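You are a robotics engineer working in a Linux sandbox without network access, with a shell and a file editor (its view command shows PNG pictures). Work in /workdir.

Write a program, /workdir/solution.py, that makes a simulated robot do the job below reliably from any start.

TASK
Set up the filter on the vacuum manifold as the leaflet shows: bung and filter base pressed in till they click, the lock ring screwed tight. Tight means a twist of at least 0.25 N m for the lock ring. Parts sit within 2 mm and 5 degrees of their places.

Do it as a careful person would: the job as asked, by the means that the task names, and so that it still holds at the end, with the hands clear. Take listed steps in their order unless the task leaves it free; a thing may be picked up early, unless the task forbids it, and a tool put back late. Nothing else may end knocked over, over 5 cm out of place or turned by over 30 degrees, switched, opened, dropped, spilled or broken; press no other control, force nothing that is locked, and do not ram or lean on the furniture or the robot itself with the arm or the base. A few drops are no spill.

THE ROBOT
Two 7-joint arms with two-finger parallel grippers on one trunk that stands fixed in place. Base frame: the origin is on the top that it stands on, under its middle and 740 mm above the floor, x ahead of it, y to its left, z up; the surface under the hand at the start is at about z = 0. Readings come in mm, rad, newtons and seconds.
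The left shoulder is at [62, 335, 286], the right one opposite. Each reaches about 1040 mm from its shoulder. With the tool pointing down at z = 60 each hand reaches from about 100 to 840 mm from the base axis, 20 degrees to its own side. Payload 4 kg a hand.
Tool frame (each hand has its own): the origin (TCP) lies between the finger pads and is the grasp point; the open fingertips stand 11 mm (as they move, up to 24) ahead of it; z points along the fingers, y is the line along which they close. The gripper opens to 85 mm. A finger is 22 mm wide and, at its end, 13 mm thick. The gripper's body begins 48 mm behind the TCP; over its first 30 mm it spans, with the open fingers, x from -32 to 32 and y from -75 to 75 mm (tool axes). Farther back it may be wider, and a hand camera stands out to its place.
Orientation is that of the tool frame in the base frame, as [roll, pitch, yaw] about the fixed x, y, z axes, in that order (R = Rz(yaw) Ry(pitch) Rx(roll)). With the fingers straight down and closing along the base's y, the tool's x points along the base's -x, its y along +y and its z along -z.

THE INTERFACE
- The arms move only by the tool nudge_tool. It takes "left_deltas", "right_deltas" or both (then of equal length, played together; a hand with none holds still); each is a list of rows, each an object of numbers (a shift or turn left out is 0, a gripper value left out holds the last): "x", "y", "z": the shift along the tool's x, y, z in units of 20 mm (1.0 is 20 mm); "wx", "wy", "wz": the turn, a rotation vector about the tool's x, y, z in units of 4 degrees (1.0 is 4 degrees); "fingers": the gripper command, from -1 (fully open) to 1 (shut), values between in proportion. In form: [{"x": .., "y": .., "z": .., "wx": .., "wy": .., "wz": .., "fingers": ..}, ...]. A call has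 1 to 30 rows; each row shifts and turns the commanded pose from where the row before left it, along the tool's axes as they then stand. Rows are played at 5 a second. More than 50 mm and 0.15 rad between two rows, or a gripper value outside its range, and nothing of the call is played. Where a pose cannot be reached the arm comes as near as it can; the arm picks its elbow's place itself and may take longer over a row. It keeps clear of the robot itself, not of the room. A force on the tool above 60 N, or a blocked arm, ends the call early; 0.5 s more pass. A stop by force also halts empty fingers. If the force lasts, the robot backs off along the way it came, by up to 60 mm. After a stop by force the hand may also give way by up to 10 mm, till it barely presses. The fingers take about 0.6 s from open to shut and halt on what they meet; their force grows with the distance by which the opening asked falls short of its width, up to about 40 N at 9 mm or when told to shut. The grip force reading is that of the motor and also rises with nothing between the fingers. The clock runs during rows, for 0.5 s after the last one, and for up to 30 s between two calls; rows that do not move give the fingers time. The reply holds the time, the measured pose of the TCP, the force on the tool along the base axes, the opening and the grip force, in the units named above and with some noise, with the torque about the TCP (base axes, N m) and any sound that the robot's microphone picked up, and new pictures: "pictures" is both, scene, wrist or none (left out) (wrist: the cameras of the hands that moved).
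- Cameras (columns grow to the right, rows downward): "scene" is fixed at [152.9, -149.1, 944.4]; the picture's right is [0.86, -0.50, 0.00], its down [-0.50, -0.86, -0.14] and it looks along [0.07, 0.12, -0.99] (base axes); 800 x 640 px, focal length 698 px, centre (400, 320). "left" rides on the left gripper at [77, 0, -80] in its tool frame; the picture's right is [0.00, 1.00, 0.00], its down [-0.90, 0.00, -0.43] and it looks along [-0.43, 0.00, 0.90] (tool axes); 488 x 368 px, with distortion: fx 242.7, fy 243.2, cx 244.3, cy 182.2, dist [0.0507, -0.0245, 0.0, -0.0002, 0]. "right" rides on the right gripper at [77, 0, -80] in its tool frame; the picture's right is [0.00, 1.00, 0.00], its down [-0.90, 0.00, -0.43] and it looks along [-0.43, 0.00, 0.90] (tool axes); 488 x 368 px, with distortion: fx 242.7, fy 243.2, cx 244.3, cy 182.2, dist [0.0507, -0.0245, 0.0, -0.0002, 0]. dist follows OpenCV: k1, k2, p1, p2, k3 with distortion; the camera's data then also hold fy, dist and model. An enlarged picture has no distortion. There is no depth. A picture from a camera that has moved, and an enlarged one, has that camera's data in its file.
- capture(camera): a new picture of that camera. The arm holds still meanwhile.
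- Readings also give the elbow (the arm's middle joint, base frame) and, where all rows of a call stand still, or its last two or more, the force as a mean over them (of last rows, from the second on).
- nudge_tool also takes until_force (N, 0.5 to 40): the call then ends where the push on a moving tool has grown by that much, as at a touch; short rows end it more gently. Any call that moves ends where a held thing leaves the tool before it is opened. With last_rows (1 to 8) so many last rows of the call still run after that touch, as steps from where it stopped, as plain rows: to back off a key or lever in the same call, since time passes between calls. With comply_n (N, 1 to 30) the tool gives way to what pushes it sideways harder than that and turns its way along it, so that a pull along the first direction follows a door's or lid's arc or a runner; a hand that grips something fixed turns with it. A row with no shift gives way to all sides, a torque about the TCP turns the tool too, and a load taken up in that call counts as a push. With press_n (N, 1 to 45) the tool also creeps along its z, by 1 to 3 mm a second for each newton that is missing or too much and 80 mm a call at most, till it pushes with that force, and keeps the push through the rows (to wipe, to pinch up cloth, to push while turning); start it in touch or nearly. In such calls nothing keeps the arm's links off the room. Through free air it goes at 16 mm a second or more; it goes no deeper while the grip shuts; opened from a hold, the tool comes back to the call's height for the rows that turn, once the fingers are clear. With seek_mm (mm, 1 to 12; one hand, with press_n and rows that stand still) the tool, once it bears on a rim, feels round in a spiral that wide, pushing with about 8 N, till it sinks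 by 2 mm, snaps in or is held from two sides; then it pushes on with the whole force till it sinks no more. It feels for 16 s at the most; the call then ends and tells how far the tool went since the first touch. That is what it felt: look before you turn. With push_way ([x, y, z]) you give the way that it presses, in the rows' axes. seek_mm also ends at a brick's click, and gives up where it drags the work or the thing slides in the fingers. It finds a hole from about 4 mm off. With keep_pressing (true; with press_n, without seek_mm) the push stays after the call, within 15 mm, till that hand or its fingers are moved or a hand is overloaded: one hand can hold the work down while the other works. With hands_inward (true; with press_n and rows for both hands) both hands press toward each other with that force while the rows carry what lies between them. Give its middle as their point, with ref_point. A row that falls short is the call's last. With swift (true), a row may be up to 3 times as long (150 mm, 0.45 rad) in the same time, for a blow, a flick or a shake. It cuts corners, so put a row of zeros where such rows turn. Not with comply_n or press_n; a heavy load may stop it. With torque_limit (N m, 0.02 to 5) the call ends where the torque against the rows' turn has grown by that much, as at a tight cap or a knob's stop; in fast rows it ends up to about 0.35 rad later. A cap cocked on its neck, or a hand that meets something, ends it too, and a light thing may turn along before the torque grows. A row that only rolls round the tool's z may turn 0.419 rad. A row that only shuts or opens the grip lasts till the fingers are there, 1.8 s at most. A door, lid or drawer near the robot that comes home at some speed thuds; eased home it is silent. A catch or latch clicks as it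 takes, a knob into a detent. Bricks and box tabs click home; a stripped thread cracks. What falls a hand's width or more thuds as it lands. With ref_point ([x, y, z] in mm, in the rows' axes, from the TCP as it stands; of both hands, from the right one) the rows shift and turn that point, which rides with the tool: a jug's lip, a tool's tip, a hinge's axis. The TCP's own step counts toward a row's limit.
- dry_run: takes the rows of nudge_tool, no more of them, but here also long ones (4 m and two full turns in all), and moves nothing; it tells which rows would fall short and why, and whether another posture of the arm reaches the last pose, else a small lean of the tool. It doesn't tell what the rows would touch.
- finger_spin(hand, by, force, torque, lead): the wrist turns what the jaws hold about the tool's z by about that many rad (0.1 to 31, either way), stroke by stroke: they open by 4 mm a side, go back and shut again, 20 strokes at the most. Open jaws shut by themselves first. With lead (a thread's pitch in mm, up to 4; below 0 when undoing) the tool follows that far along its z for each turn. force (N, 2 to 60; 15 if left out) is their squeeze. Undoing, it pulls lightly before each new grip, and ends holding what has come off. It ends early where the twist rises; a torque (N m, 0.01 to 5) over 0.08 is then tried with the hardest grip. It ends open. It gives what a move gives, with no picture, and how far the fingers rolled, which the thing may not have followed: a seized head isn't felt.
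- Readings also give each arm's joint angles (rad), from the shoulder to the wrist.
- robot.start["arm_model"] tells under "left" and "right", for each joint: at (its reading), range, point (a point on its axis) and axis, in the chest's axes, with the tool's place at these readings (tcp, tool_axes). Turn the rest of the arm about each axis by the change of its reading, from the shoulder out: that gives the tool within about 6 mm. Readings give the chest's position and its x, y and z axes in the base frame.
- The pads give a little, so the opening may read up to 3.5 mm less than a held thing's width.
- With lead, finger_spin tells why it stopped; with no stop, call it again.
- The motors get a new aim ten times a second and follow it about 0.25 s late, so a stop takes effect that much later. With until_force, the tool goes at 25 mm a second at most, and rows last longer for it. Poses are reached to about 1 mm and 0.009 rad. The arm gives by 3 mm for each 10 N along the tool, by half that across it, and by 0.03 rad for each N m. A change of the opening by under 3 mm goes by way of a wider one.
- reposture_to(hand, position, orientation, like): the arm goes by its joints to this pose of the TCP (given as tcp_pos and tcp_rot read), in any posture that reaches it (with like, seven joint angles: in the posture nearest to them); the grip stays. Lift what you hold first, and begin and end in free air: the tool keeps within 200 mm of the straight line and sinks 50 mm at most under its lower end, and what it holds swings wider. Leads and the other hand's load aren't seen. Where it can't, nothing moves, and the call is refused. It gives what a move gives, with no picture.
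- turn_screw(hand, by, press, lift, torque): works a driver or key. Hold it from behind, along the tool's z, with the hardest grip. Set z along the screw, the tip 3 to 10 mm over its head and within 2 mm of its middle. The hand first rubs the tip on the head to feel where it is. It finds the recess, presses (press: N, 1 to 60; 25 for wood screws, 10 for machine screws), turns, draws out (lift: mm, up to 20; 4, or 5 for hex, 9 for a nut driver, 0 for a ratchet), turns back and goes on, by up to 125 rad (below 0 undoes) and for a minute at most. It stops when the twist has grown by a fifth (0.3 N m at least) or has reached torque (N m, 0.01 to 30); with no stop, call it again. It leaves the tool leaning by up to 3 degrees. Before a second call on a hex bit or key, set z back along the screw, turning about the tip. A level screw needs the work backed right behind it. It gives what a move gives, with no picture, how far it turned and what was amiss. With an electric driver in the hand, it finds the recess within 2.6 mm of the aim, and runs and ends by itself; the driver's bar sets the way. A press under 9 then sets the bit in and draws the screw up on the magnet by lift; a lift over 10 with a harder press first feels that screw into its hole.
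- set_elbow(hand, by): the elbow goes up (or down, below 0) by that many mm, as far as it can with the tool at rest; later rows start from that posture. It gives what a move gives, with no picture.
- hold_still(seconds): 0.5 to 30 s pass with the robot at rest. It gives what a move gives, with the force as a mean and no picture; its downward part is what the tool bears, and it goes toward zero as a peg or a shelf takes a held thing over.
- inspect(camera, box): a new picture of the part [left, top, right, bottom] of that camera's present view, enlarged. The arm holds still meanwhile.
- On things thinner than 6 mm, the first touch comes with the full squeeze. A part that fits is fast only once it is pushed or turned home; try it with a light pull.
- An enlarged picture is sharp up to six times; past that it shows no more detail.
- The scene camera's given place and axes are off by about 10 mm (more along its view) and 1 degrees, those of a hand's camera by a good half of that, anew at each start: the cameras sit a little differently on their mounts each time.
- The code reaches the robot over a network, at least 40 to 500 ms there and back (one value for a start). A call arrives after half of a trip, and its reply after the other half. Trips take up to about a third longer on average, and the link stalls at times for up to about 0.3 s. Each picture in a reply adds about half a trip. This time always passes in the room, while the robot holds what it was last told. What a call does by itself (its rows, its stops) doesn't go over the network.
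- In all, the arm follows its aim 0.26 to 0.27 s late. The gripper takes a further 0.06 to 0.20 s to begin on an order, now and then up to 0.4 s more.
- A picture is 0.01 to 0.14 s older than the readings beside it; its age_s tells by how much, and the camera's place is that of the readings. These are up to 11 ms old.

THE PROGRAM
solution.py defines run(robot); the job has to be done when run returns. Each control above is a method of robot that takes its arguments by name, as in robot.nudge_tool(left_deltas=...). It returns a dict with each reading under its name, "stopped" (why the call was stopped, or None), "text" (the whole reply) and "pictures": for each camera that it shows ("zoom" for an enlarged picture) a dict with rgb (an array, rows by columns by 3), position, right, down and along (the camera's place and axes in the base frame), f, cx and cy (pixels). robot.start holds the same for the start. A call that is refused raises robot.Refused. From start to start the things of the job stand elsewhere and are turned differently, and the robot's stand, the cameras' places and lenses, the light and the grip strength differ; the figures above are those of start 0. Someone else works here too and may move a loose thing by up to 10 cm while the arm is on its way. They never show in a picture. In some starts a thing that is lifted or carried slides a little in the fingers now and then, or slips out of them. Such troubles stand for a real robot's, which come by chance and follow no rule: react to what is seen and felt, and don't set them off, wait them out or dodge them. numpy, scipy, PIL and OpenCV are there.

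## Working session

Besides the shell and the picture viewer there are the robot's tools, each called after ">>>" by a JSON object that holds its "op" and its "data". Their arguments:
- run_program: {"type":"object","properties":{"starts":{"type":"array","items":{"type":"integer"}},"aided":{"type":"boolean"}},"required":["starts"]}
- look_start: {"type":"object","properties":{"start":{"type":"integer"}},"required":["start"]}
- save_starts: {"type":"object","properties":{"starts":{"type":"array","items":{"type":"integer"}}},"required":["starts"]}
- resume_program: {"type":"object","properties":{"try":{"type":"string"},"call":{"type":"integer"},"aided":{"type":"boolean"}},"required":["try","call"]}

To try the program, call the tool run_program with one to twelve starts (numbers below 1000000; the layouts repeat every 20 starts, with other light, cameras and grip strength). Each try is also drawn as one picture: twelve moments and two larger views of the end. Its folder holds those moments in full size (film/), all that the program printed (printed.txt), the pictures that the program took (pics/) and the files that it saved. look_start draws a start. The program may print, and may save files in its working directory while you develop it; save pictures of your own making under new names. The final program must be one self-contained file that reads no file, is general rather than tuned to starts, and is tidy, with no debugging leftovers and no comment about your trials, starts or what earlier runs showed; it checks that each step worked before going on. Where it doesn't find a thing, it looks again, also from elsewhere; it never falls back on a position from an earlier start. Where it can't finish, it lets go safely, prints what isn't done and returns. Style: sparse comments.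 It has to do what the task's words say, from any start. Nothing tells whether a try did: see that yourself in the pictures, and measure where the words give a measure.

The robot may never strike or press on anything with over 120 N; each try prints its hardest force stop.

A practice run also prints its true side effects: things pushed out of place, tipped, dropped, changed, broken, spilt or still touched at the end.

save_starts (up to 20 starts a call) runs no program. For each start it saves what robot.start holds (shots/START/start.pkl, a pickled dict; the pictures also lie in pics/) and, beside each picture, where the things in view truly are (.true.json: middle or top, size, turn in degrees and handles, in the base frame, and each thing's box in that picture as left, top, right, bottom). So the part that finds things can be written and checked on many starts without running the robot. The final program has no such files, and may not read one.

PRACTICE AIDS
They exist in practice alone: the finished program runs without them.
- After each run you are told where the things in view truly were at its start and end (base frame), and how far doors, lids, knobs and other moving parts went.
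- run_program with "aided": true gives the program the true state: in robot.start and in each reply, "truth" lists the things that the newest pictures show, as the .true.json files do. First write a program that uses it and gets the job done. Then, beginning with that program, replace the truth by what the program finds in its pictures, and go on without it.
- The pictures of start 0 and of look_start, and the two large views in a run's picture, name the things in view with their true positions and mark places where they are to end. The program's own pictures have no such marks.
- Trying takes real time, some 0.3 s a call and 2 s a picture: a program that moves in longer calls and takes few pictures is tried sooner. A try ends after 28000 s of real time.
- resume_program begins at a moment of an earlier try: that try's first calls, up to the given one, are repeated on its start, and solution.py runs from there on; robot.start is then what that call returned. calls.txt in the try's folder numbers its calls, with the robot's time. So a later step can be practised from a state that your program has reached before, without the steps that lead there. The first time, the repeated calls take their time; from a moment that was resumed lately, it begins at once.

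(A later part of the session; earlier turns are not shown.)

```bash
cd /workdir && ls && wc -l src/*.py dev.py && cat src/a_base.py src/b_things.py
```

```text
build.py
dev.py
e1.py
ed.py
fake.py
meas.py
mont.py
pics
runs
shots
solution.py
src
start0
t10.py
t11.py
t12.py
t13.py
t14.py
t15.py
t16.py
t17.py
t18.py
t19.py
t2.py
t3.py
t4.py
t5.py
t6.py
t7.py
t8.py
t9.py
t_kin.py
tmp
tv.py
x0.py
x1.py
x2.py
   95 src/a_base.py
  133 src/b_things.py
  130 src/c_view.py
  149 src/d_arm.py
  119 src/e_plan.py
  443 src/f_job.py
   91 dev.py
 1160 total
"""Sets up the vacuum filter: bung, base, disc, funnel and lock ring, in the leaflet's order.

Lengths are in mm, forces in N, headings and tilts in degrees. Poses are 4 x 4 matrices.
"""
from collections import namedtuple
from contextlib import suppress
from itertools import product

import cv2
import numpy as np
from scipy.optimize import least_squares
from scipy.spatial.distance import cdist
from scipy.spatial.transform import Rotation

UP = np.array([0.0, 0.0, 1.0])


class Failed(Exception):
    """A step could not be done."""


def unit(v):
    return v / np.maximum(np.linalg.norm(v, axis=-1, keepdims=True), 1e-9)


def ramp(x, low, high):
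    return np.clip((x - low) / (high - low), 0, 1)


def turn(vector):
    return cv2.Rodrigues(np.asarray(vector, float))[0]


def turn_of(matrix):
    return Rotation.from_matrix(matrix).as_rotvec()


def pose(place, axes=np.eye(3)):
    T = np.eye(4)
    T[:3, :3], T[:3, 3] = axes, place
    return T


def leaning(heading, tilt=0):
    """Axes whose z leans by tilt from the vertical toward the heading."""
    return turn(UP * np.radians(heading)) @ turn([0, np.radians(tilt), 0])


def tool_axes(heading, tilt=0):
    """Fingers down, raised by tilt toward the heading; the camera is on the heading's side."""
    return leaning(heading, -tilt) @ np.diag([1.0, -1.0, -1.0])


def shifted(T, by):
    return pose(T[:3, 3] + by, T[:3, :3])


def at_height(T, z):
    return shifted(T, UP * (z - T[2, 3]))


def carried(T, points):
    return points @ T[:3, :3].T + T[:3, 3]


def tilt_of(T):
    return np.degrees(np.arccos(np.clip(T[2, 2], -1, 1)))


def heading_of(vector):
    return np.degrees(np.arctan2(vector[1], vector[0]))


def angle_between(A, B):
    return np.degrees(np.linalg.norm(turn_of(B[:3, :3] @ A[:3, :3].T)))


def between(A, B, share):
    swing = turn(share * turn_of(B[:3, :3] @ A[:3, :3].T))
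    return pose(A[:3, 3] + share * (B[:3, 3] - A[:3, 3]), swing @ A[:3, :3])


def steps(start, stops, stride=30.0, swing=7.0):
    """The poses on straight ways from start through the stops."""
    way = []
    for stop in stops:
        length = np.linalg.norm(stop[:3, 3] - start[:3, 3])
        count = int(np.ceil(max(length / stride, angle_between(start, stop) / swing, 1e-3)))
        way += [between(start, stop, k / count) for k in range(1, count + 1)]
        start = stop
    return way


def grid(low, high, step):
    return np.array(list(product(*(np.arange(a, b + 1e-6, step) for a, b in zip(low, high)))))


# ---------------------------------------------------------------- the things

class Block:
    """Room that something takes up: a box, widened by a radius round its z. Soft blocks may be empty."""

    def __init__(self, low, high, radius=0.0, T=np.eye(4), soft=False):
        self.low, self.high, self.radius, self.T, self.soft = np.array(low), np.array(high), radius, T, soft

    def placed(self, T):
        return Block(self.low, self.high, self.radius, T @ self.T)

    def gaps(self, points):
        local = (points - self.T[:3, 3]) @ self.T[:3, :3]
        out = np.maximum(self.low - local, local - self.high)
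        level = np.linalg.norm(np.maximum(out[:, :2], 0), axis=1) + np.minimum(out[:, :2].max(1), 0) - self.radius
        return np.hypot(np.maximum(level, 0), np.maximum(out[:, 2], 0)) + np.minimum(np.maximum(level, out[:, 2]), 0)


def frame(x0, x1, y0, y1, z0, z1=None):
    z1 = z0 if z1 is None else z1
    corners = np.array([[x0, y0, z0], [x1, y0, z1], [x1, y1, z1], [x0, y1, z0]], float)
    return list(zip(corners, np.roll(corners, -1, 0)))


class Shape:
    """A thing's look: a profile (radius, height) turned about z, straight edges, and where its paint is and isn't."""

    def __init__(self, paint, profile=(), edges=(), painted=(), bare=(), blocks=(), tilts=(0,), turns=(0,), spacing=2.5):
        self.paint, self.edges, self.tilts, self.turns, self.spacing = paint, edges, tilts, turns, spacing
        self.profile = np.array(profile, float).reshape(-1, 2)
        self.painted, self.bare = (np.array(points, float).reshape(-1, 3) for points in (painted, bare))
        self.radius, self.height = self.profile.max(0, initial=0)
        self.middle = UP * self.height / 2
        self.blocks = blocks or [Block((0, 0, 0), (0, 0, self.height), self.radius)]
        self.solid = np.zeros((1000, 400), np.uint8)
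        if len(profile) > 2 and paint != "glass":
            cv2.fillPoly(self.solid, [np.rint(self.profile * 10).astype(np.int32) + [0, 20]], 1)
            self.solid = cv2.erode(self.solid, np.ones((5, 5), np.uint8))

    def above(self, z):
        profile, shown = np.maximum(self.profile, (0, z)), self.profile[:, 1] > z
        return Shape(self.paint, profile[shown | np.roll(shown, 1) | np.roll(shown, -1)], spacing=self.spacing)

    def span(self, T):
        """The lowest and the highest z that it reaches in this pose."""
        middle, spread = T[2, 3] + self.profile[:, 1] * T[2, 2], self.profile[:, 0] * np.hypot(*T[:2, 2])
        return (middle - spread).min(initial=1e4), (middle + spread).max(initial=0)

    def resting(self, spot, heading, tilt, floor):
        """The pose in which it rests on the floor with its middle over the spot."""
        axes = leaning(heading, tilt)
        drop = -self.span(pose((0, 0, 0), axes))[0] if tilt else 0
        return pose([*(spot - (axes @ self.middle)[:2]), floor + drop], axes)

    def centre(self, T):
        return carried(T, self.middle)

    def in_sight(self, points, eye):
        if not self.solid.any():
            return np.ones(len(points), bool)
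        x, y, z = np.float32(points.T[..., None] + unit(eye - points).T[..., None] * np.arange(1, 45) ** 1.5 / 3) * 10
        return ~cv2.remap(self.solid, cv2.magnitude(x, y), z + 20, cv2.INTER_NEAREST).any(1)

    def outline(self, T, eye):
        """Points on the edges that the eye sees, their directions, and points on the painted faces."""
        eye = carried(np.linalg.inv(T), eye)
        points, ways, faces, lines = [], [], [self.painted], list(self.edges)
        for (r, z), (r1, z1) in zip(self.profile, np.roll(self.profile, -1, 0)):
            a = np.linspace(0, 2 * np.pi, int(2 * np.pi * r / self.spacing), endpoint=False)
            out = np.column_stack([np.cos(a), np.sin(a), 0 * a])
            points.append(out * r + UP * z)
            ways.append(out[:, [1, 0, 2]] * (-1, 1, 0))
            if abs(r1 - r) + abs(z1 - z) > 2.5 and not len(self.painted):
                faces.append(out[::2] * (r + r1) / 2 + UP * (z + z1) / 2)
            if z1 - z > 3:
                cosine = (r + (eye[2] - z) * (r1 - r) / (z1 - z)) / max(np.hypot(*eye[:2]), 1e-6)
                for side in (-1, 1) if abs(cosine) < 1 else ():
                    a = np.arctan2(eye[1], eye[0]) + side * np.arccos(cosine)
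                    out = np.array([np.cos(a), np.sin(a), 0])
                    lines.append((out * r + UP * z, out * r1 + UP * z1))
        for a, b in lines:
            count = max(1, int(np.linalg.norm(b - a) / self.spacing))
            points.append(a + (b - a) * ((np.arange(count) + 0.5) / count)[:, None])
            ways.append(np.tile(unit(b - a), (count, 1)))
        points, ways, faces = np.vstack(points), np.vstack(ways), np.vstack(faces)
        seen = self.in_sight(points, eye)
        return carried(T, points[seen]), ways[seen] @ T[:3, :3].T, carried(T, faces[self.in_sight(faces, eye)])


PORT_TOP = 66.0
PORT = [(16.95, PORT_TOP), (14.2, PORT_TOP)]
SUPPORTS = (-59, 51)
SHAPES = {
    "manifold": Shape("pale", PORT, frame(-79, 79, -44, 44, 6) + sum((frame(x, x + 8, -30, 30, 54) for x in SUPPORTS), []),
                      painted=grid((-36, -36, 6), (36, 36, 6), 18), turns=range(0, 180, 4), spacing=5,
                      blocks=[Block((-79, -44, 0), (79, 44, 8)), Block((-100, -13, 0), (100, 13, 48)),
                              *(Block((x, -30, 0), (x + 8, 30, 54)) for x in SUPPORTS)]),
    "leaflet": Shape("pale", (), [frame(0, 57.5, -210, 210, 0, 100)[k] for k in (0, 2, 3)],
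                     painted=grid((6, -190, 10), (6, 190, 10), 20),
                     bare=grid((-12, -190, 0), (-12, 190, 0), 20), turns=range(-90, 91, 3), spacing=8,
                     blocks=[Block((0, -210, -100), (150, 210, 306), T=pose((0, 0, 0), leaning(0, 30)))]),
    "stand": Shape("white", (), frame(-65.5, 65.5, -30.5, 30.5, 30), painted=grid((-60, -24, 30), (60, 24, 30), 24),
                   blocks=[Block((-65, -30, 0), (65, 30, 32))], turns=range(0, 180, 4), spacing=5),
    "port": Shape("pale", PORT, spacing=1.2),
    "bung": Shape("red", [(12, 0), (13.5, 3), (13.5, 18), (16.95, 18), (16.95, 30), (6.5, 30), (5.3, 28.8), (5.3, 0)],
                  tilts=(0, 180, 77), spacing=2),
    "base": Shape("white", [(5, 0), (5, 22), (23.45, 36), (23.45, 72), (17.1, 72), (16.5, 68), (2.85, 68), (2.85, 0)],
                  tilts=(0, 180, 90)),
    "disc": Shape("yellow", [(15.9, 0.8), (15.9, 7), (15.2, 8), (0, 8), (0, 0.8)], spacing=2),
    "funnel": Shape("glass", [(23.3, 0.3), (23.3, 4), (19.55, 4), (19.55, 85), (16.5, 85), (16.5, 1.2)],
                    tilts=(0, 180, 92.6), spacing=3),
    "ring": Shape("blue", [(28.7, 0), (28.7, 21), (20.2, 21), (20.2, 15), (24.2, 15), (24.2, 0)], tilts=(0, 180, 90)),
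}

# seat: the height of its foot when put on. entry: how far it goes down after meeting the part below.
# hidden: how much of it is then out of sight. hold: the TCP's height on it when it stands upright.
# waists: where to hold it when it lies, and when it is upside down.
Part = namedtuple("Part", "seat entry hidden hold waists clicks", defaults=(False,))
PARTS = {
    "bung": Part(48, 18, 18, 42.5, (24, 6), clicks=True),
    "base": Part(54, 24, 24, 72, (55, 45), clicks=True),
    "disc": Part(122, 4, 4, 27, (4, 4)),
    "funnel": Part(126, 4, 30, 85, (55, 25)),
    "ring": Part(124, 72, 0, 34.5, (16, 5)),
}
POST_TOP, RING_HOME, PITCH, TWIST = 38.0, 115.0, 3.0, 0.42

# The table, the camera's post, and on either side the room that other work may take up.
ROOM = [Block((-2000, -2000, -100), (2000, 2000, 0)), Block((0, 0, 0), (0, 0, 38), 52),
        Block((-100, -26, 0), (70, 26, 106)), Block((-60, 0, 0), (0, 0, 1000), 22),
        Block((100, 245, -100), (900, 900, 110), soft=True), Block((100, -900, -100), (900, -290, 110), soft=True)]
```

```bash
cd /workdir && cat src/c_view.py
```

```text
# ---------------------------------------------------------------- seeing

RESTING = (50, 50, 0.01, 1e-4, 1e-4, 1)
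LOOSE = (5, 5, 5, 0.1, 0.1, 0.1)
SEEN, SURE = 0.4, 0.6


def camera_of(picture):
    axes = np.column_stack([picture["right"], picture["down"], picture["along"]])
    return pose(picture["position"], Rotation.from_matrix(axes).as_matrix())


class View:
    """An undistorted picture, in which shapes are searched for and fitted."""

    def __init__(self, picture, camera):
        self.eye, self.axes = camera[:3, 3], camera[:3, :3]
        self.f, self.principal = picture["f"], np.array([picture["cx"], picture["cy"]]) - 0.5
        self.tone = np.log(cv2.GaussianBlur(np.asarray(picture["rgb"], np.float32), (0, 0), 0.8) + 8)
        self.size = np.array(self.tone.shape[1::-1])
        red, green, blue = np.moveaxis(self.tone, 2, 0)
        cool = blue - red
        mat = (cool > 0.17) & (cool < 0.55)
        mat_cool, mat_light = (np.median(cool[mat]), np.median(green[mat])) if mat.mean() > 0.03 else (0.3, 4.9)
        pale = ramp(mat_cool - cool, 0.05, 0.13) * ramp(cool, -0.45, -0.3)
        self.paints = {"red": ramp(red - green, 0.3, 0.5), "blue": ramp(cool - mat_cool, 0.25, 0.42), "pale": pale,
                       "yellow": ramp(green - blue, 0.25, 0.45) * ramp(red - green, 0.55, 0.4),
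                       "white": pale * ramp(green - mat_light, 0, 0.2),
                       "glass": pale * ramp(green - mat_light, 0.55, 0.35) * ramp(green - mat_light, -0.5, -0.3)}
        gx, gy = (cv2.Sobel(self.tone, cv2.CV_32F, d, 1 - d) / 8 for d in (1, 0))
        along, across = (gx * gx - gy * gy).sum(2), 2 * (gx * gy).sum(2)
        strength, angle = ramp(np.hypot(along, across) ** 0.5, 0.01, 0.04), np.arctan2(across, along) / 2
        self.edges = np.array([strength * np.cos(angle - k * np.pi / 12) ** 16 for k in range(12)])

    def project(self, points):
        seen = self.axes.T @ points.reshape(-1, 3).T - (self.eye @ self.axes)[:, None]
        pixels = seen[:2] * (self.f / np.maximum(seen[2], 1)) + self.principal[:, None]
        return pixels.T.reshape(*points.shape[:-1], 2)

    def scale(self, point):
        return self.f / max((point - self.eye) @ self.axes[:, 2], 30)

    def normals(self, points, ways):
        """The directions across the edges in the picture, and their numbers among self.edges."""
        normals = unit(self.project(points + 0.1 * ways) - self.project(points))[:, ::-1] * [1, -1]
        return normals, np.rint(np.arctan2(normals[:, 1], normals[:, 0]) * 12 / np.pi).astype(int) % 12

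    def read(self, image, pixels, layer=0):
        column, row = (np.rint(pixels[..., k]).astype(np.int32) for k in (0, 1))
        inside = (column >= 0) & (column < self.size[0]) & (row >= 0) & (row < self.size[1])
        return image.take((layer * self.size[1] + row) * self.size[0] + column, mode="clip") * inside

    def paint_match(self, shape, T, faces, shifts=np.zeros(3)):
        painted, bare = (self.read(self.paints[shape.paint], self.project(points + shifts[..., None, :]))
                         for points in (faces, carried(T, shape.bare)))
        return np.maximum(painted.sum(-1) / max(len(faces), 1) - bare.sum(-1) / max(len(shape.bare), 1), 0)

    def nearest_edges(self, points, normals, reach):
        """For each point the offset in pixels to the best edge along its normal, and how clear that edge is."""
        offsets = np.arange(-reach - 1, reach + 1.01, 0.5)
        scan = (self.project(points)[:, None] + offsets[:, None] * normals[:, None]).astype(np.float32)
        tones = cv2.remap(self.tone, scan[..., 0], scan[..., 1], cv2.INTER_CUBIC, borderMode=cv2.BORDER_REPLICATE)
        slope = np.linalg.norm(tones[:, 2:] - tones[:, :-2], axis=2)
        before, here, after = slope[:, :-2], slope[:, 1:-1], slope[:, 2:]
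        found = offsets[2:-2] + 0.25 * (before - after) / np.minimum(before - 2 * here + after, -1e-6)
        peak = (here >= before) & (here >= after)
        best = np.arange(len(points)), (peak * np.sqrt(here) / (1 + (offsets[2:-2] / reach) ** 2)).argmax(1)
        inside = ((scan[:, [0, -1]] >= 0) & (scan[:, [0, -1]] < self.size)).all((1, 2))
        return np.clip(found[best], -reach, reach), (peak * ramp(here, 0.01, 0.04))[best] * inside

    def fit(self, shape, T, leeway=RESTING, reach=4.0, axes=np.eye(3)):
        """Moves the shape onto the picture's edges, as far as leeway along and about axes allows; gives (score, pose)."""
        scale = self.scale(shape.centre(T))
        fine = max(2, 0.6 * scale)
        stiffness, moved = np.diag((fine / np.array(leeway)) ** 2), np.zeros(6)
        for pixels in np.geomspace(max(fine, reach * scale), fine, 8):
            points, ways, _ = shape.outline(T, self.eye)
            normals, _ = self.normals(points, ways)
            offsets, clear = self.nearest_edges(points, normals, pixels)
            centre = shape.centre(T)
            motions = [*axes.T, *(np.cross(axis, points - centre) for axis in axes.T)]
            J = np.column_stack([((self.project(points + 1e-3 * m) - self.project(points)) * normals).sum(1) * 1e3
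                                 for m in motions])
            change = np.zeros(6)
            for _ in range(4):
                weight = 100 / len(points) * clear / (1 + (3 * (offsets - J @ change) / pixels) ** 2)
                change = np.linalg.solve(J.T * weight @ J + stiffness, J.T * weight @ offsets - stiffness @ moved)
            moved += change
            T = pose(centre + axes @ change[:3], turn(axes @ change[3:])) @ shifted(T, -centre)
        return self.rate(shape, T, fine), T

    def rate(self, shape, T, fine):
        points, ways, faces = shape.outline(T, self.eye)
        normals, layers = self.normals(points, ways)
        offsets, _ = self.nearest_edges(points, normals, fine)
        match = self.read(self.edges, self.project(points) + offsets[:, None] * normals, layers)
        return (match * ramp(abs(offsets) / fine, 1, 0.5)).mean() * np.sqrt(self.paint_match(shape, T, faces))

    def search(self, shape, spots, step, floors=(0,), tilts=(0,)):
        """The best (score, pose) of the shape resting over one of the spots."""
        if not len(spots):
            return 0.0, None
        width = 2 * int(0.6 * step * self.scale(np.r_[spots.mean(0), 0]) + 0.5) + 1
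        edges = np.array([cv2.dilate(e, np.ones((width, width), np.uint8)) for e in self.edges])
        rests = [(heading, tilt, floor) for tilt in tilts for floor in floors
                 for heading in (range(0, 360, 12) if tilt % 180 else shape.turns)]
        tiles = np.floor(spots / (20 * step)) @ [1, 1000]
        found = {}
        for tile in np.unique(tiles):
            here = np.pad(spots[tiles == tile], ((0, 0), (0, 1)))
            columns = self.project(here[:, None] + grid((0, 0, 0), (0, 0, 70), 10))
            if self.read(self.paints[shape.paint], columns).max() < 0.7:
                continue
            for rest in rests:
                T = shape.resting(here.mean(0)[:2], *rest)
                points, ways, faces = shape.outline(T, self.eye)
                painted = self.paint_match(shape, T, faces[::1 + len(faces) // 20], here - here.mean(0))
                shifts, painted = (here - here.mean(0))[painted > 0.3], painted[painted > 0.3]
                if len(shifts):
                    match = self.read(edges, self.project(points + shifts[:, None]), self.normals(points, ways)[1])
                    scores = match.mean(1) * np.sqrt(painted)
                    for _ in range(3):
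                        best = shifts[scores.argmax()]
                        found.setdefault(rest[1:], []).append((scores.max(), shifted(T, best)))
                        scores = scores * (np.linalg.norm(shifts - best, axis=1) > 1.5 * step)
        fits = [self.fit(shape, T, reach=1.2 * step)
                for kind in found.values() for _, T in sorted(kind, key=lambda f: -f[0])[:6]]
        return max(fits, key=lambda f: f[0], default=(0.0, None))
```

```bash
cd /workdir && cat src/d_arm.py src/e_plan.py
```

```text
# ---------------------------------------------------------------- the arms

class Link:
    """The robot's controls, with its newest readings and all that it has heard."""

    def __init__(self, robot):
        self.robot, self.reading, self.sounds = robot, dict(robot.start), []

    def call(self, control, **arguments):
        reply = getattr(self.robot, control)(**arguments)
        self.reading.update(reply)
        for line in reply["text"].splitlines():
            if line.startswith("heard:"):
                self.sounds += line.replace(",", " ").split()[1:]
        return reply

    def zoom(self, camera, middle=(0, 0), half=1e4):
        size = np.array(self.robot.start["pictures"][camera]["rgb"].shape[1::-1])
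        half = np.clip(half, size.min() / 12, size / 2)
        middle = np.clip(middle, half, size - half)
        box = np.rint([*(middle - half), *(middle + half)]).astype(int).tolist()
        return self.call("inspect", camera=camera, box=box)["pictures"]["zoom"]


def hand_balls(opening):
    """The gripper, its camera and the wrist as balls (x, y, z, radius) in the tool frame."""
    tip, half = np.interp(opening, (0, 47, 70, 85), (24, 22, 17, 11)), opening / 2
    sides = [(x, half + 6.5, tip - back, 7) for x in (-5, 5) for back in (7, 20)]
    sides += [(0, half + 13, tip - 42, 14), (0, 49 + opening / 7, -42, 15), (0, 25, -45, 19), (0, 40, -72, 23), (57, 26, -152, 30)]
    middle = [(0, 0, -80, 32), (83, 0, -100, 25), (-36, 0, -102, 24), (0, 0, -112, 40)]
    middle += [(0, 0, z, 46) for z in (-155, -205, -255, -309)]
    return np.array(middle + [(x, s * y, z, r) for x, y, z, r in sides for s in (-1, 1)], float)


def balls_at(T, balls):
    return np.column_stack([carried(T, balls[:, :3]), balls[:, 3]])


class Arm:
    def __init__(self, link, side):
        self.link, self.side, self.outward = link, side, 1 if side == "left" else -1
        start = link.robot.start
        model, chest = start["arm_model"][side], pose(start["chest position"], np.transpose(start["chest axes"]))
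        self.rest, self.ranges = np.array(model["at"]), np.array(model["range"])
        self.points, self.axes = carried(chest, np.array(model["point"])), unit(model["axis"] @ chest[:3, :3].T)
        self.tool = chest @ pose(model["tcp"], Rotation.from_matrix(np.transpose(model["tool_axes"])).as_matrix())
        self.lens = start["pictures"][side]
        self.mount, self.mount_error = np.linalg.inv(self.pose) @ camera_of(self.lens), np.eye(4)
        self.force, self.load, self.grip = np.zeros(3), None, None

    def read(self, name):
        return np.array(self.link.reading[f"{self.side}_{name}"])

    @property
    def pose(self):
        return pose(self.read("tcp_pos"), Rotation.from_euler("xyz", self.read("tcp_rot")).as_matrix())

    @property
    def camera(self):
        return self.pose @ self.mount @ self.mount_error

    def links(self, q):
        """The joints' points and axes, and the tool's pose."""
        R, t, points, axes = np.eye(3), np.zeros(3), np.empty((7, 3)), np.empty((7, 3))
        for i in range(7):
            points[i], axes[i] = R @ self.points[i] + t, R @ self.axes[i]
            R = R @ turn(self.axes[i] * (q[i] - self.rest[i]))
            t = points[i] - R @ self.points[i]
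        return points, axes, pose(t, R) @ self.tool

    def solve(self, q, goal):
        for _ in range(2):
            points, axes, T = self.links(q)
            J = np.vstack([np.cross(axes, T[:3, 3] - points).T / 1000, axes.T])
            error = np.r_[(goal[:3, 3] - T[:3, 3]) / 1000, turn_of(goal[:3, :3] @ T[:3, :3].T)]
            q = q + J.T @ np.linalg.solve(J @ J.T + 1e-6 * np.eye(6), error)
        return q

    def margin(self, q):
        return min((q - self.ranges[:, 0]).min(), (self.ranges[:, 1] - q).min())

    def postures(self, goal):
        """Joint angles that reach the goal with the elbow up."""
        points, axes, straight = self.links(np.zeros(7))
        shoulder, (upper, fore, hand) = points[1], np.diff([*points[[1, 3, 5], 2], straight[2, 3]])
        wrist = goal[:3, 3] - hand * goal[:3, 2]
        span, way = np.linalg.norm(wrist - shoulder), unit(wrist - shoulder)
        if not abs(upper - fore) < span < upper + fore:
            return []
        bend = np.arccos((span ** 2 - upper ** 2 - fore ** 2) / (2 * upper * fore))
        rise = np.arctan2(fore * np.sin(bend), upper + fore * np.cos(bend))

        def zyz(M, s):
            return np.arctan2(s * M[1, 2], s * M[0, 2]), s * np.arccos(M[2, 2].clip(-1, 1)), np.arctan2(s * M[2, 1], -s * M[2, 0])

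        found = []
        for swivel, s, t in product(np.radians(range(-45, 46, 15)), (1, -1), (1, -1)):
            y = turn(way * swivel) @ unit(np.cross(UP, way))
            z = turn(-y * rise) @ way
            top = np.column_stack([np.cross(y, z), y, z])
            rest = (top @ turn([0, bend, 0])).T @ goal[:3, :3] @ straight[:3, :3].T
            found.append(np.r_[zyz(top, s), bend, zyz(rest, t)] * np.round(axes[:, 1] + axes[:, 2]))
        return [self.solve(q, goal) for q in found if self.margin(q) > 0.1]

    def balls(self, q, hand, T=None):
        points, _, modelled = self.links(q)
        limbs = np.vstack([np.linspace(points[1], points[3], 6)[1:], np.linspace(points[3], points[5], 6)[1:]])
        return np.vstack([np.pad(limbs, ((0, 0), (0, 1)), constant_values=50), balls_at(modelled if T is None else T, hand)])

    def play(self, way, opening=None, rest=0, **options):
        """Takes the tool from where it is through the poses; gives why it was stopped, if it was."""
        rows = []
        for A, B in zip([self.pose] + way, way):
            step = np.linalg.inv(A) @ B
            values = np.r_[step[:3, 3] / 20, np.degrees(turn_of(step[:3, :3])) / 4]
            rows.append(dict(zip(("x", "y", "z", "wx", "wy", "wz"), values.tolist())))
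        rows += [{"x": 0.0} for _ in range(rest)]
        if opening is not None:
            rows[0]["fingers"] = float(1 - 2 * opening / 85)
        for k in range(0, len(rows), 30):
            reply = self.link.call("nudge_tool", **{f"{self.side}_deltas": rows[k:k + 30]}, **options)
            self.force = np.array(reply.get(f"{self.side}_mean force", reply[f"{self.side}_force"]))
            if reply["stopped"]:
                return reply["stopped"]

    def move(self, stops, stride=30.0, **options):
        stopped = self.play(steps(self.pose, stops, stride), rest=2, **options)
        self.check_load()
        if stopped or np.linalg.norm(self.pose[:3, 3] - stops[-1][:3, 3]) > 15:
            raise Failed(f"the {self.side} hand didn't get there ({stopped or 'out of reach'})")

    def shift(self, by, stride=30.0, **options):
        return self.play(steps(self.pose, [shifted(self.pose, by)], stride), rest=3, **options)

    def fingers(self, opening):
        self.play([], opening, rest=1)

    def check_load(self):
        if self.load and self.read("opening") < SHAPES[self.load].radius:
            name, self.load = self.load, None
            raise Failed(f"the {name} slipped out of the fingers")

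    def look(self, point, radius=1e4):
        seen = carried(np.linalg.inv(self.camera), point)
        scale = self.lens["f"] / max(seen[2], 1)
        picture = self.link.zoom(self.side, seen[:2] * scale + (self.lens["cx"], self.lens["cy"]), radius * scale)
        return View(picture, self.camera)


# ---------------------------------------------------------------- finding ways

Choice = namedtuple("Choice", "arm stops cost", defaults=(0.0,))
Posture = namedtuple("Posture", "pose joints")
HIGH = 340.0


def crowding(balls, blocks, others):
    """A cost for how near the balls come to the blocks and the other balls; infinite if they touch."""
    cost = 0.0
    gaps = [((block.gaps(balls[:, :3]) - balls[:, 3]).min(), block.soft) for block in blocks]
    gaps.append(((cdist(balls[:, :3], others[:, :3]) - balls[:, 3:] - others[:, 3]).min(), False))
    for gap, soft in gaps:
        cost += max(10 - gap, 0) / 3 if soft else max(30 - gap, 0) ** 2 / 15 if gap > 1 else np.inf
    return cost


class Planner:
    """Picks among ways to do a thing the one that keeps clearest of the room and of the joints' ends."""

    def __init__(self, arms, things):
        self.arms, self.things, self.refused = arms, things, []

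    def blocks(self, without=()):
        return ROOM + [block.placed(T) for name, T in self.things.items() if name not in without
                       for block in SHAPES[name].blocks]

    def others(self, arm):
        other, = (a for a in self.arms if a is not arm)
        return other.balls(other.read("joint angles"), hand_balls(other.read("opening")), other.pose)

    def ways(self, arm, goal):
        start, q = arm.pose, arm.read("joint angles")
        low = max(start[2, 3], goal[2, 3])
        yield [goal]
        for z in sorted({low, max(low, (low + HIGH) / 2), max(low, HIGH)}):
            yield [at_height(start, z), at_height(goal, z), goal]
        for z in sorted({max(low, HIGH - 80), max(low, HIGH)}):
            gate = at_height(goal, z)
            postures = [p for p in arm.postures(gate) if not any(np.allclose(p, r, atol=0.2) for r in self.refused)]
            postures.sort(key=lambda p: np.linalg.norm(p - q) / 2 + abs(p[2]) - 4 * min(arm.margin(p), 0.7))
            for p in postures[:4]:
                yield [at_height(start, z), Posture(gate, p), goal]

    def rehearse(self, arm, q, start, stops):
        """The joint angles along the stops, or None if the arm can't follow them."""
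        trace = [q]
        for stop in stops:
            if isinstance(stop, Posture):
                trace += list(np.linspace(trace[-1], stop.joints, 20)[1:])
                start = stop.pose
                continue
            for T in steps(start, [stop]):
                trace.append(arm.solve(trace[-1], T))
                if abs(trace[-1] - trace[-2]).max() > 0.4 or arm.margin(trace[-1]) < min(0.07, arm.margin(q) - 0.01):
                    return None
            start = stop
        return np.array(trace)

    def plan(self, choices, opening, touching=()):
        """The best choice and the way to its first stop. Its stops may come near the things named in touching."""
        hand = hand_balls(opening)
        blocks, fewer = self.blocks([arm.load for arm in self.arms]), self.blocks(touching)
        others = {arm: self.others(arm) for arm in self.arms}
        ranked = []
        for choice in choices:
            balls = np.vstack([balls_at(T, hand) for T in steps(choice.stops[0], choice.stops, 15)])
            ranked.append((choice.cost + crowding(balls, fewer, others[choice.arm]), choice))
        ranked.sort(key=lambda r: r[0] + angle_between(r[1].arm.pose, r[1].stops[0]) / 30)
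        best, worked = (np.inf, None, None), 0
        for cost, choice in ranked:
            arm, stops = choice.arm, choice.stops
            if cost >= best[0] or worked > 15 or not arm.postures(stops[-1]):
                continue
            laden = hand
            if arm.load:
                shape = SHAPES[arm.load]
                load = [(0, 0, k * shape.height, np.hypot(shape.radius, shape.height / 4)) for k in (0.25, 0.75)]
                laden = np.vstack([hand, balls_at(arm.grip, np.array(load))])
            for way in self.ways(arm, stops[0]):
                by_joints = any(isinstance(stop, Posture) for stop in way)
                if cost + 15 * by_joints >= best[0]:
                    break
                there = self.rehearse(arm, arm.read("joint angles"), arm.pose, way)
                work = None if there is None else self.rehearse(arm, there[-1], stops[0], stops)
                if work is None:
                    continue
                balls = [arm.balls(q, laden) for q in there[min(2, len(there) - 1):]]
                balls += [arm.balls(q, hand[:0]) for q in work]
                total = (cost + 15 * by_joints + crowding(np.vstack(balls), blocks, others[arm])
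                         + 2 * np.linalg.norm(np.diff(there, axis=0), axis=1).sum()
                         + 150 * max(0.5 - arm.margin(work), 0) ** 2 + 20 * max(0.3 - arm.margin(there), 0)
                         + max(600 - arm.links(work[-1])[0][3, 2], 0) / 20)
                worked += total < np.inf
                best = min(best, (total, choice, way), key=lambda b: b[0])
        if best[1] is None:
            raise Failed("there is no free way for the hand")
        return best[1:]

    def travel(self, choices, opening=None, touching=()):
        """Brings an arm to the first stop of the best choice, which it gives."""
        for _ in range(4):
            choice, way = self.plan(choices, opening or choices[0].arm.read("opening"), touching)
            arm = choice.arm
            if len(way) > 1 and isinstance(way[1], Posture):
                gate, joints = way[1]
                arm.move(way[:1])
                try:
                    arm.link.call("reposture_to", hand=arm.side, position=gate[:3, 3].tolist(), like=joints.tolist(),
                                  orientation=Rotation.from_matrix(gate[:3, :3]).as_euler("xyz").tolist())
                except arm.link.robot.Refused:
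                    self.refused.append(joints)
                    continue
                way = way[2:]
            arm.move(way, opening=opening)
            return choice
        raise Failed("the arm can't change its posture")
```

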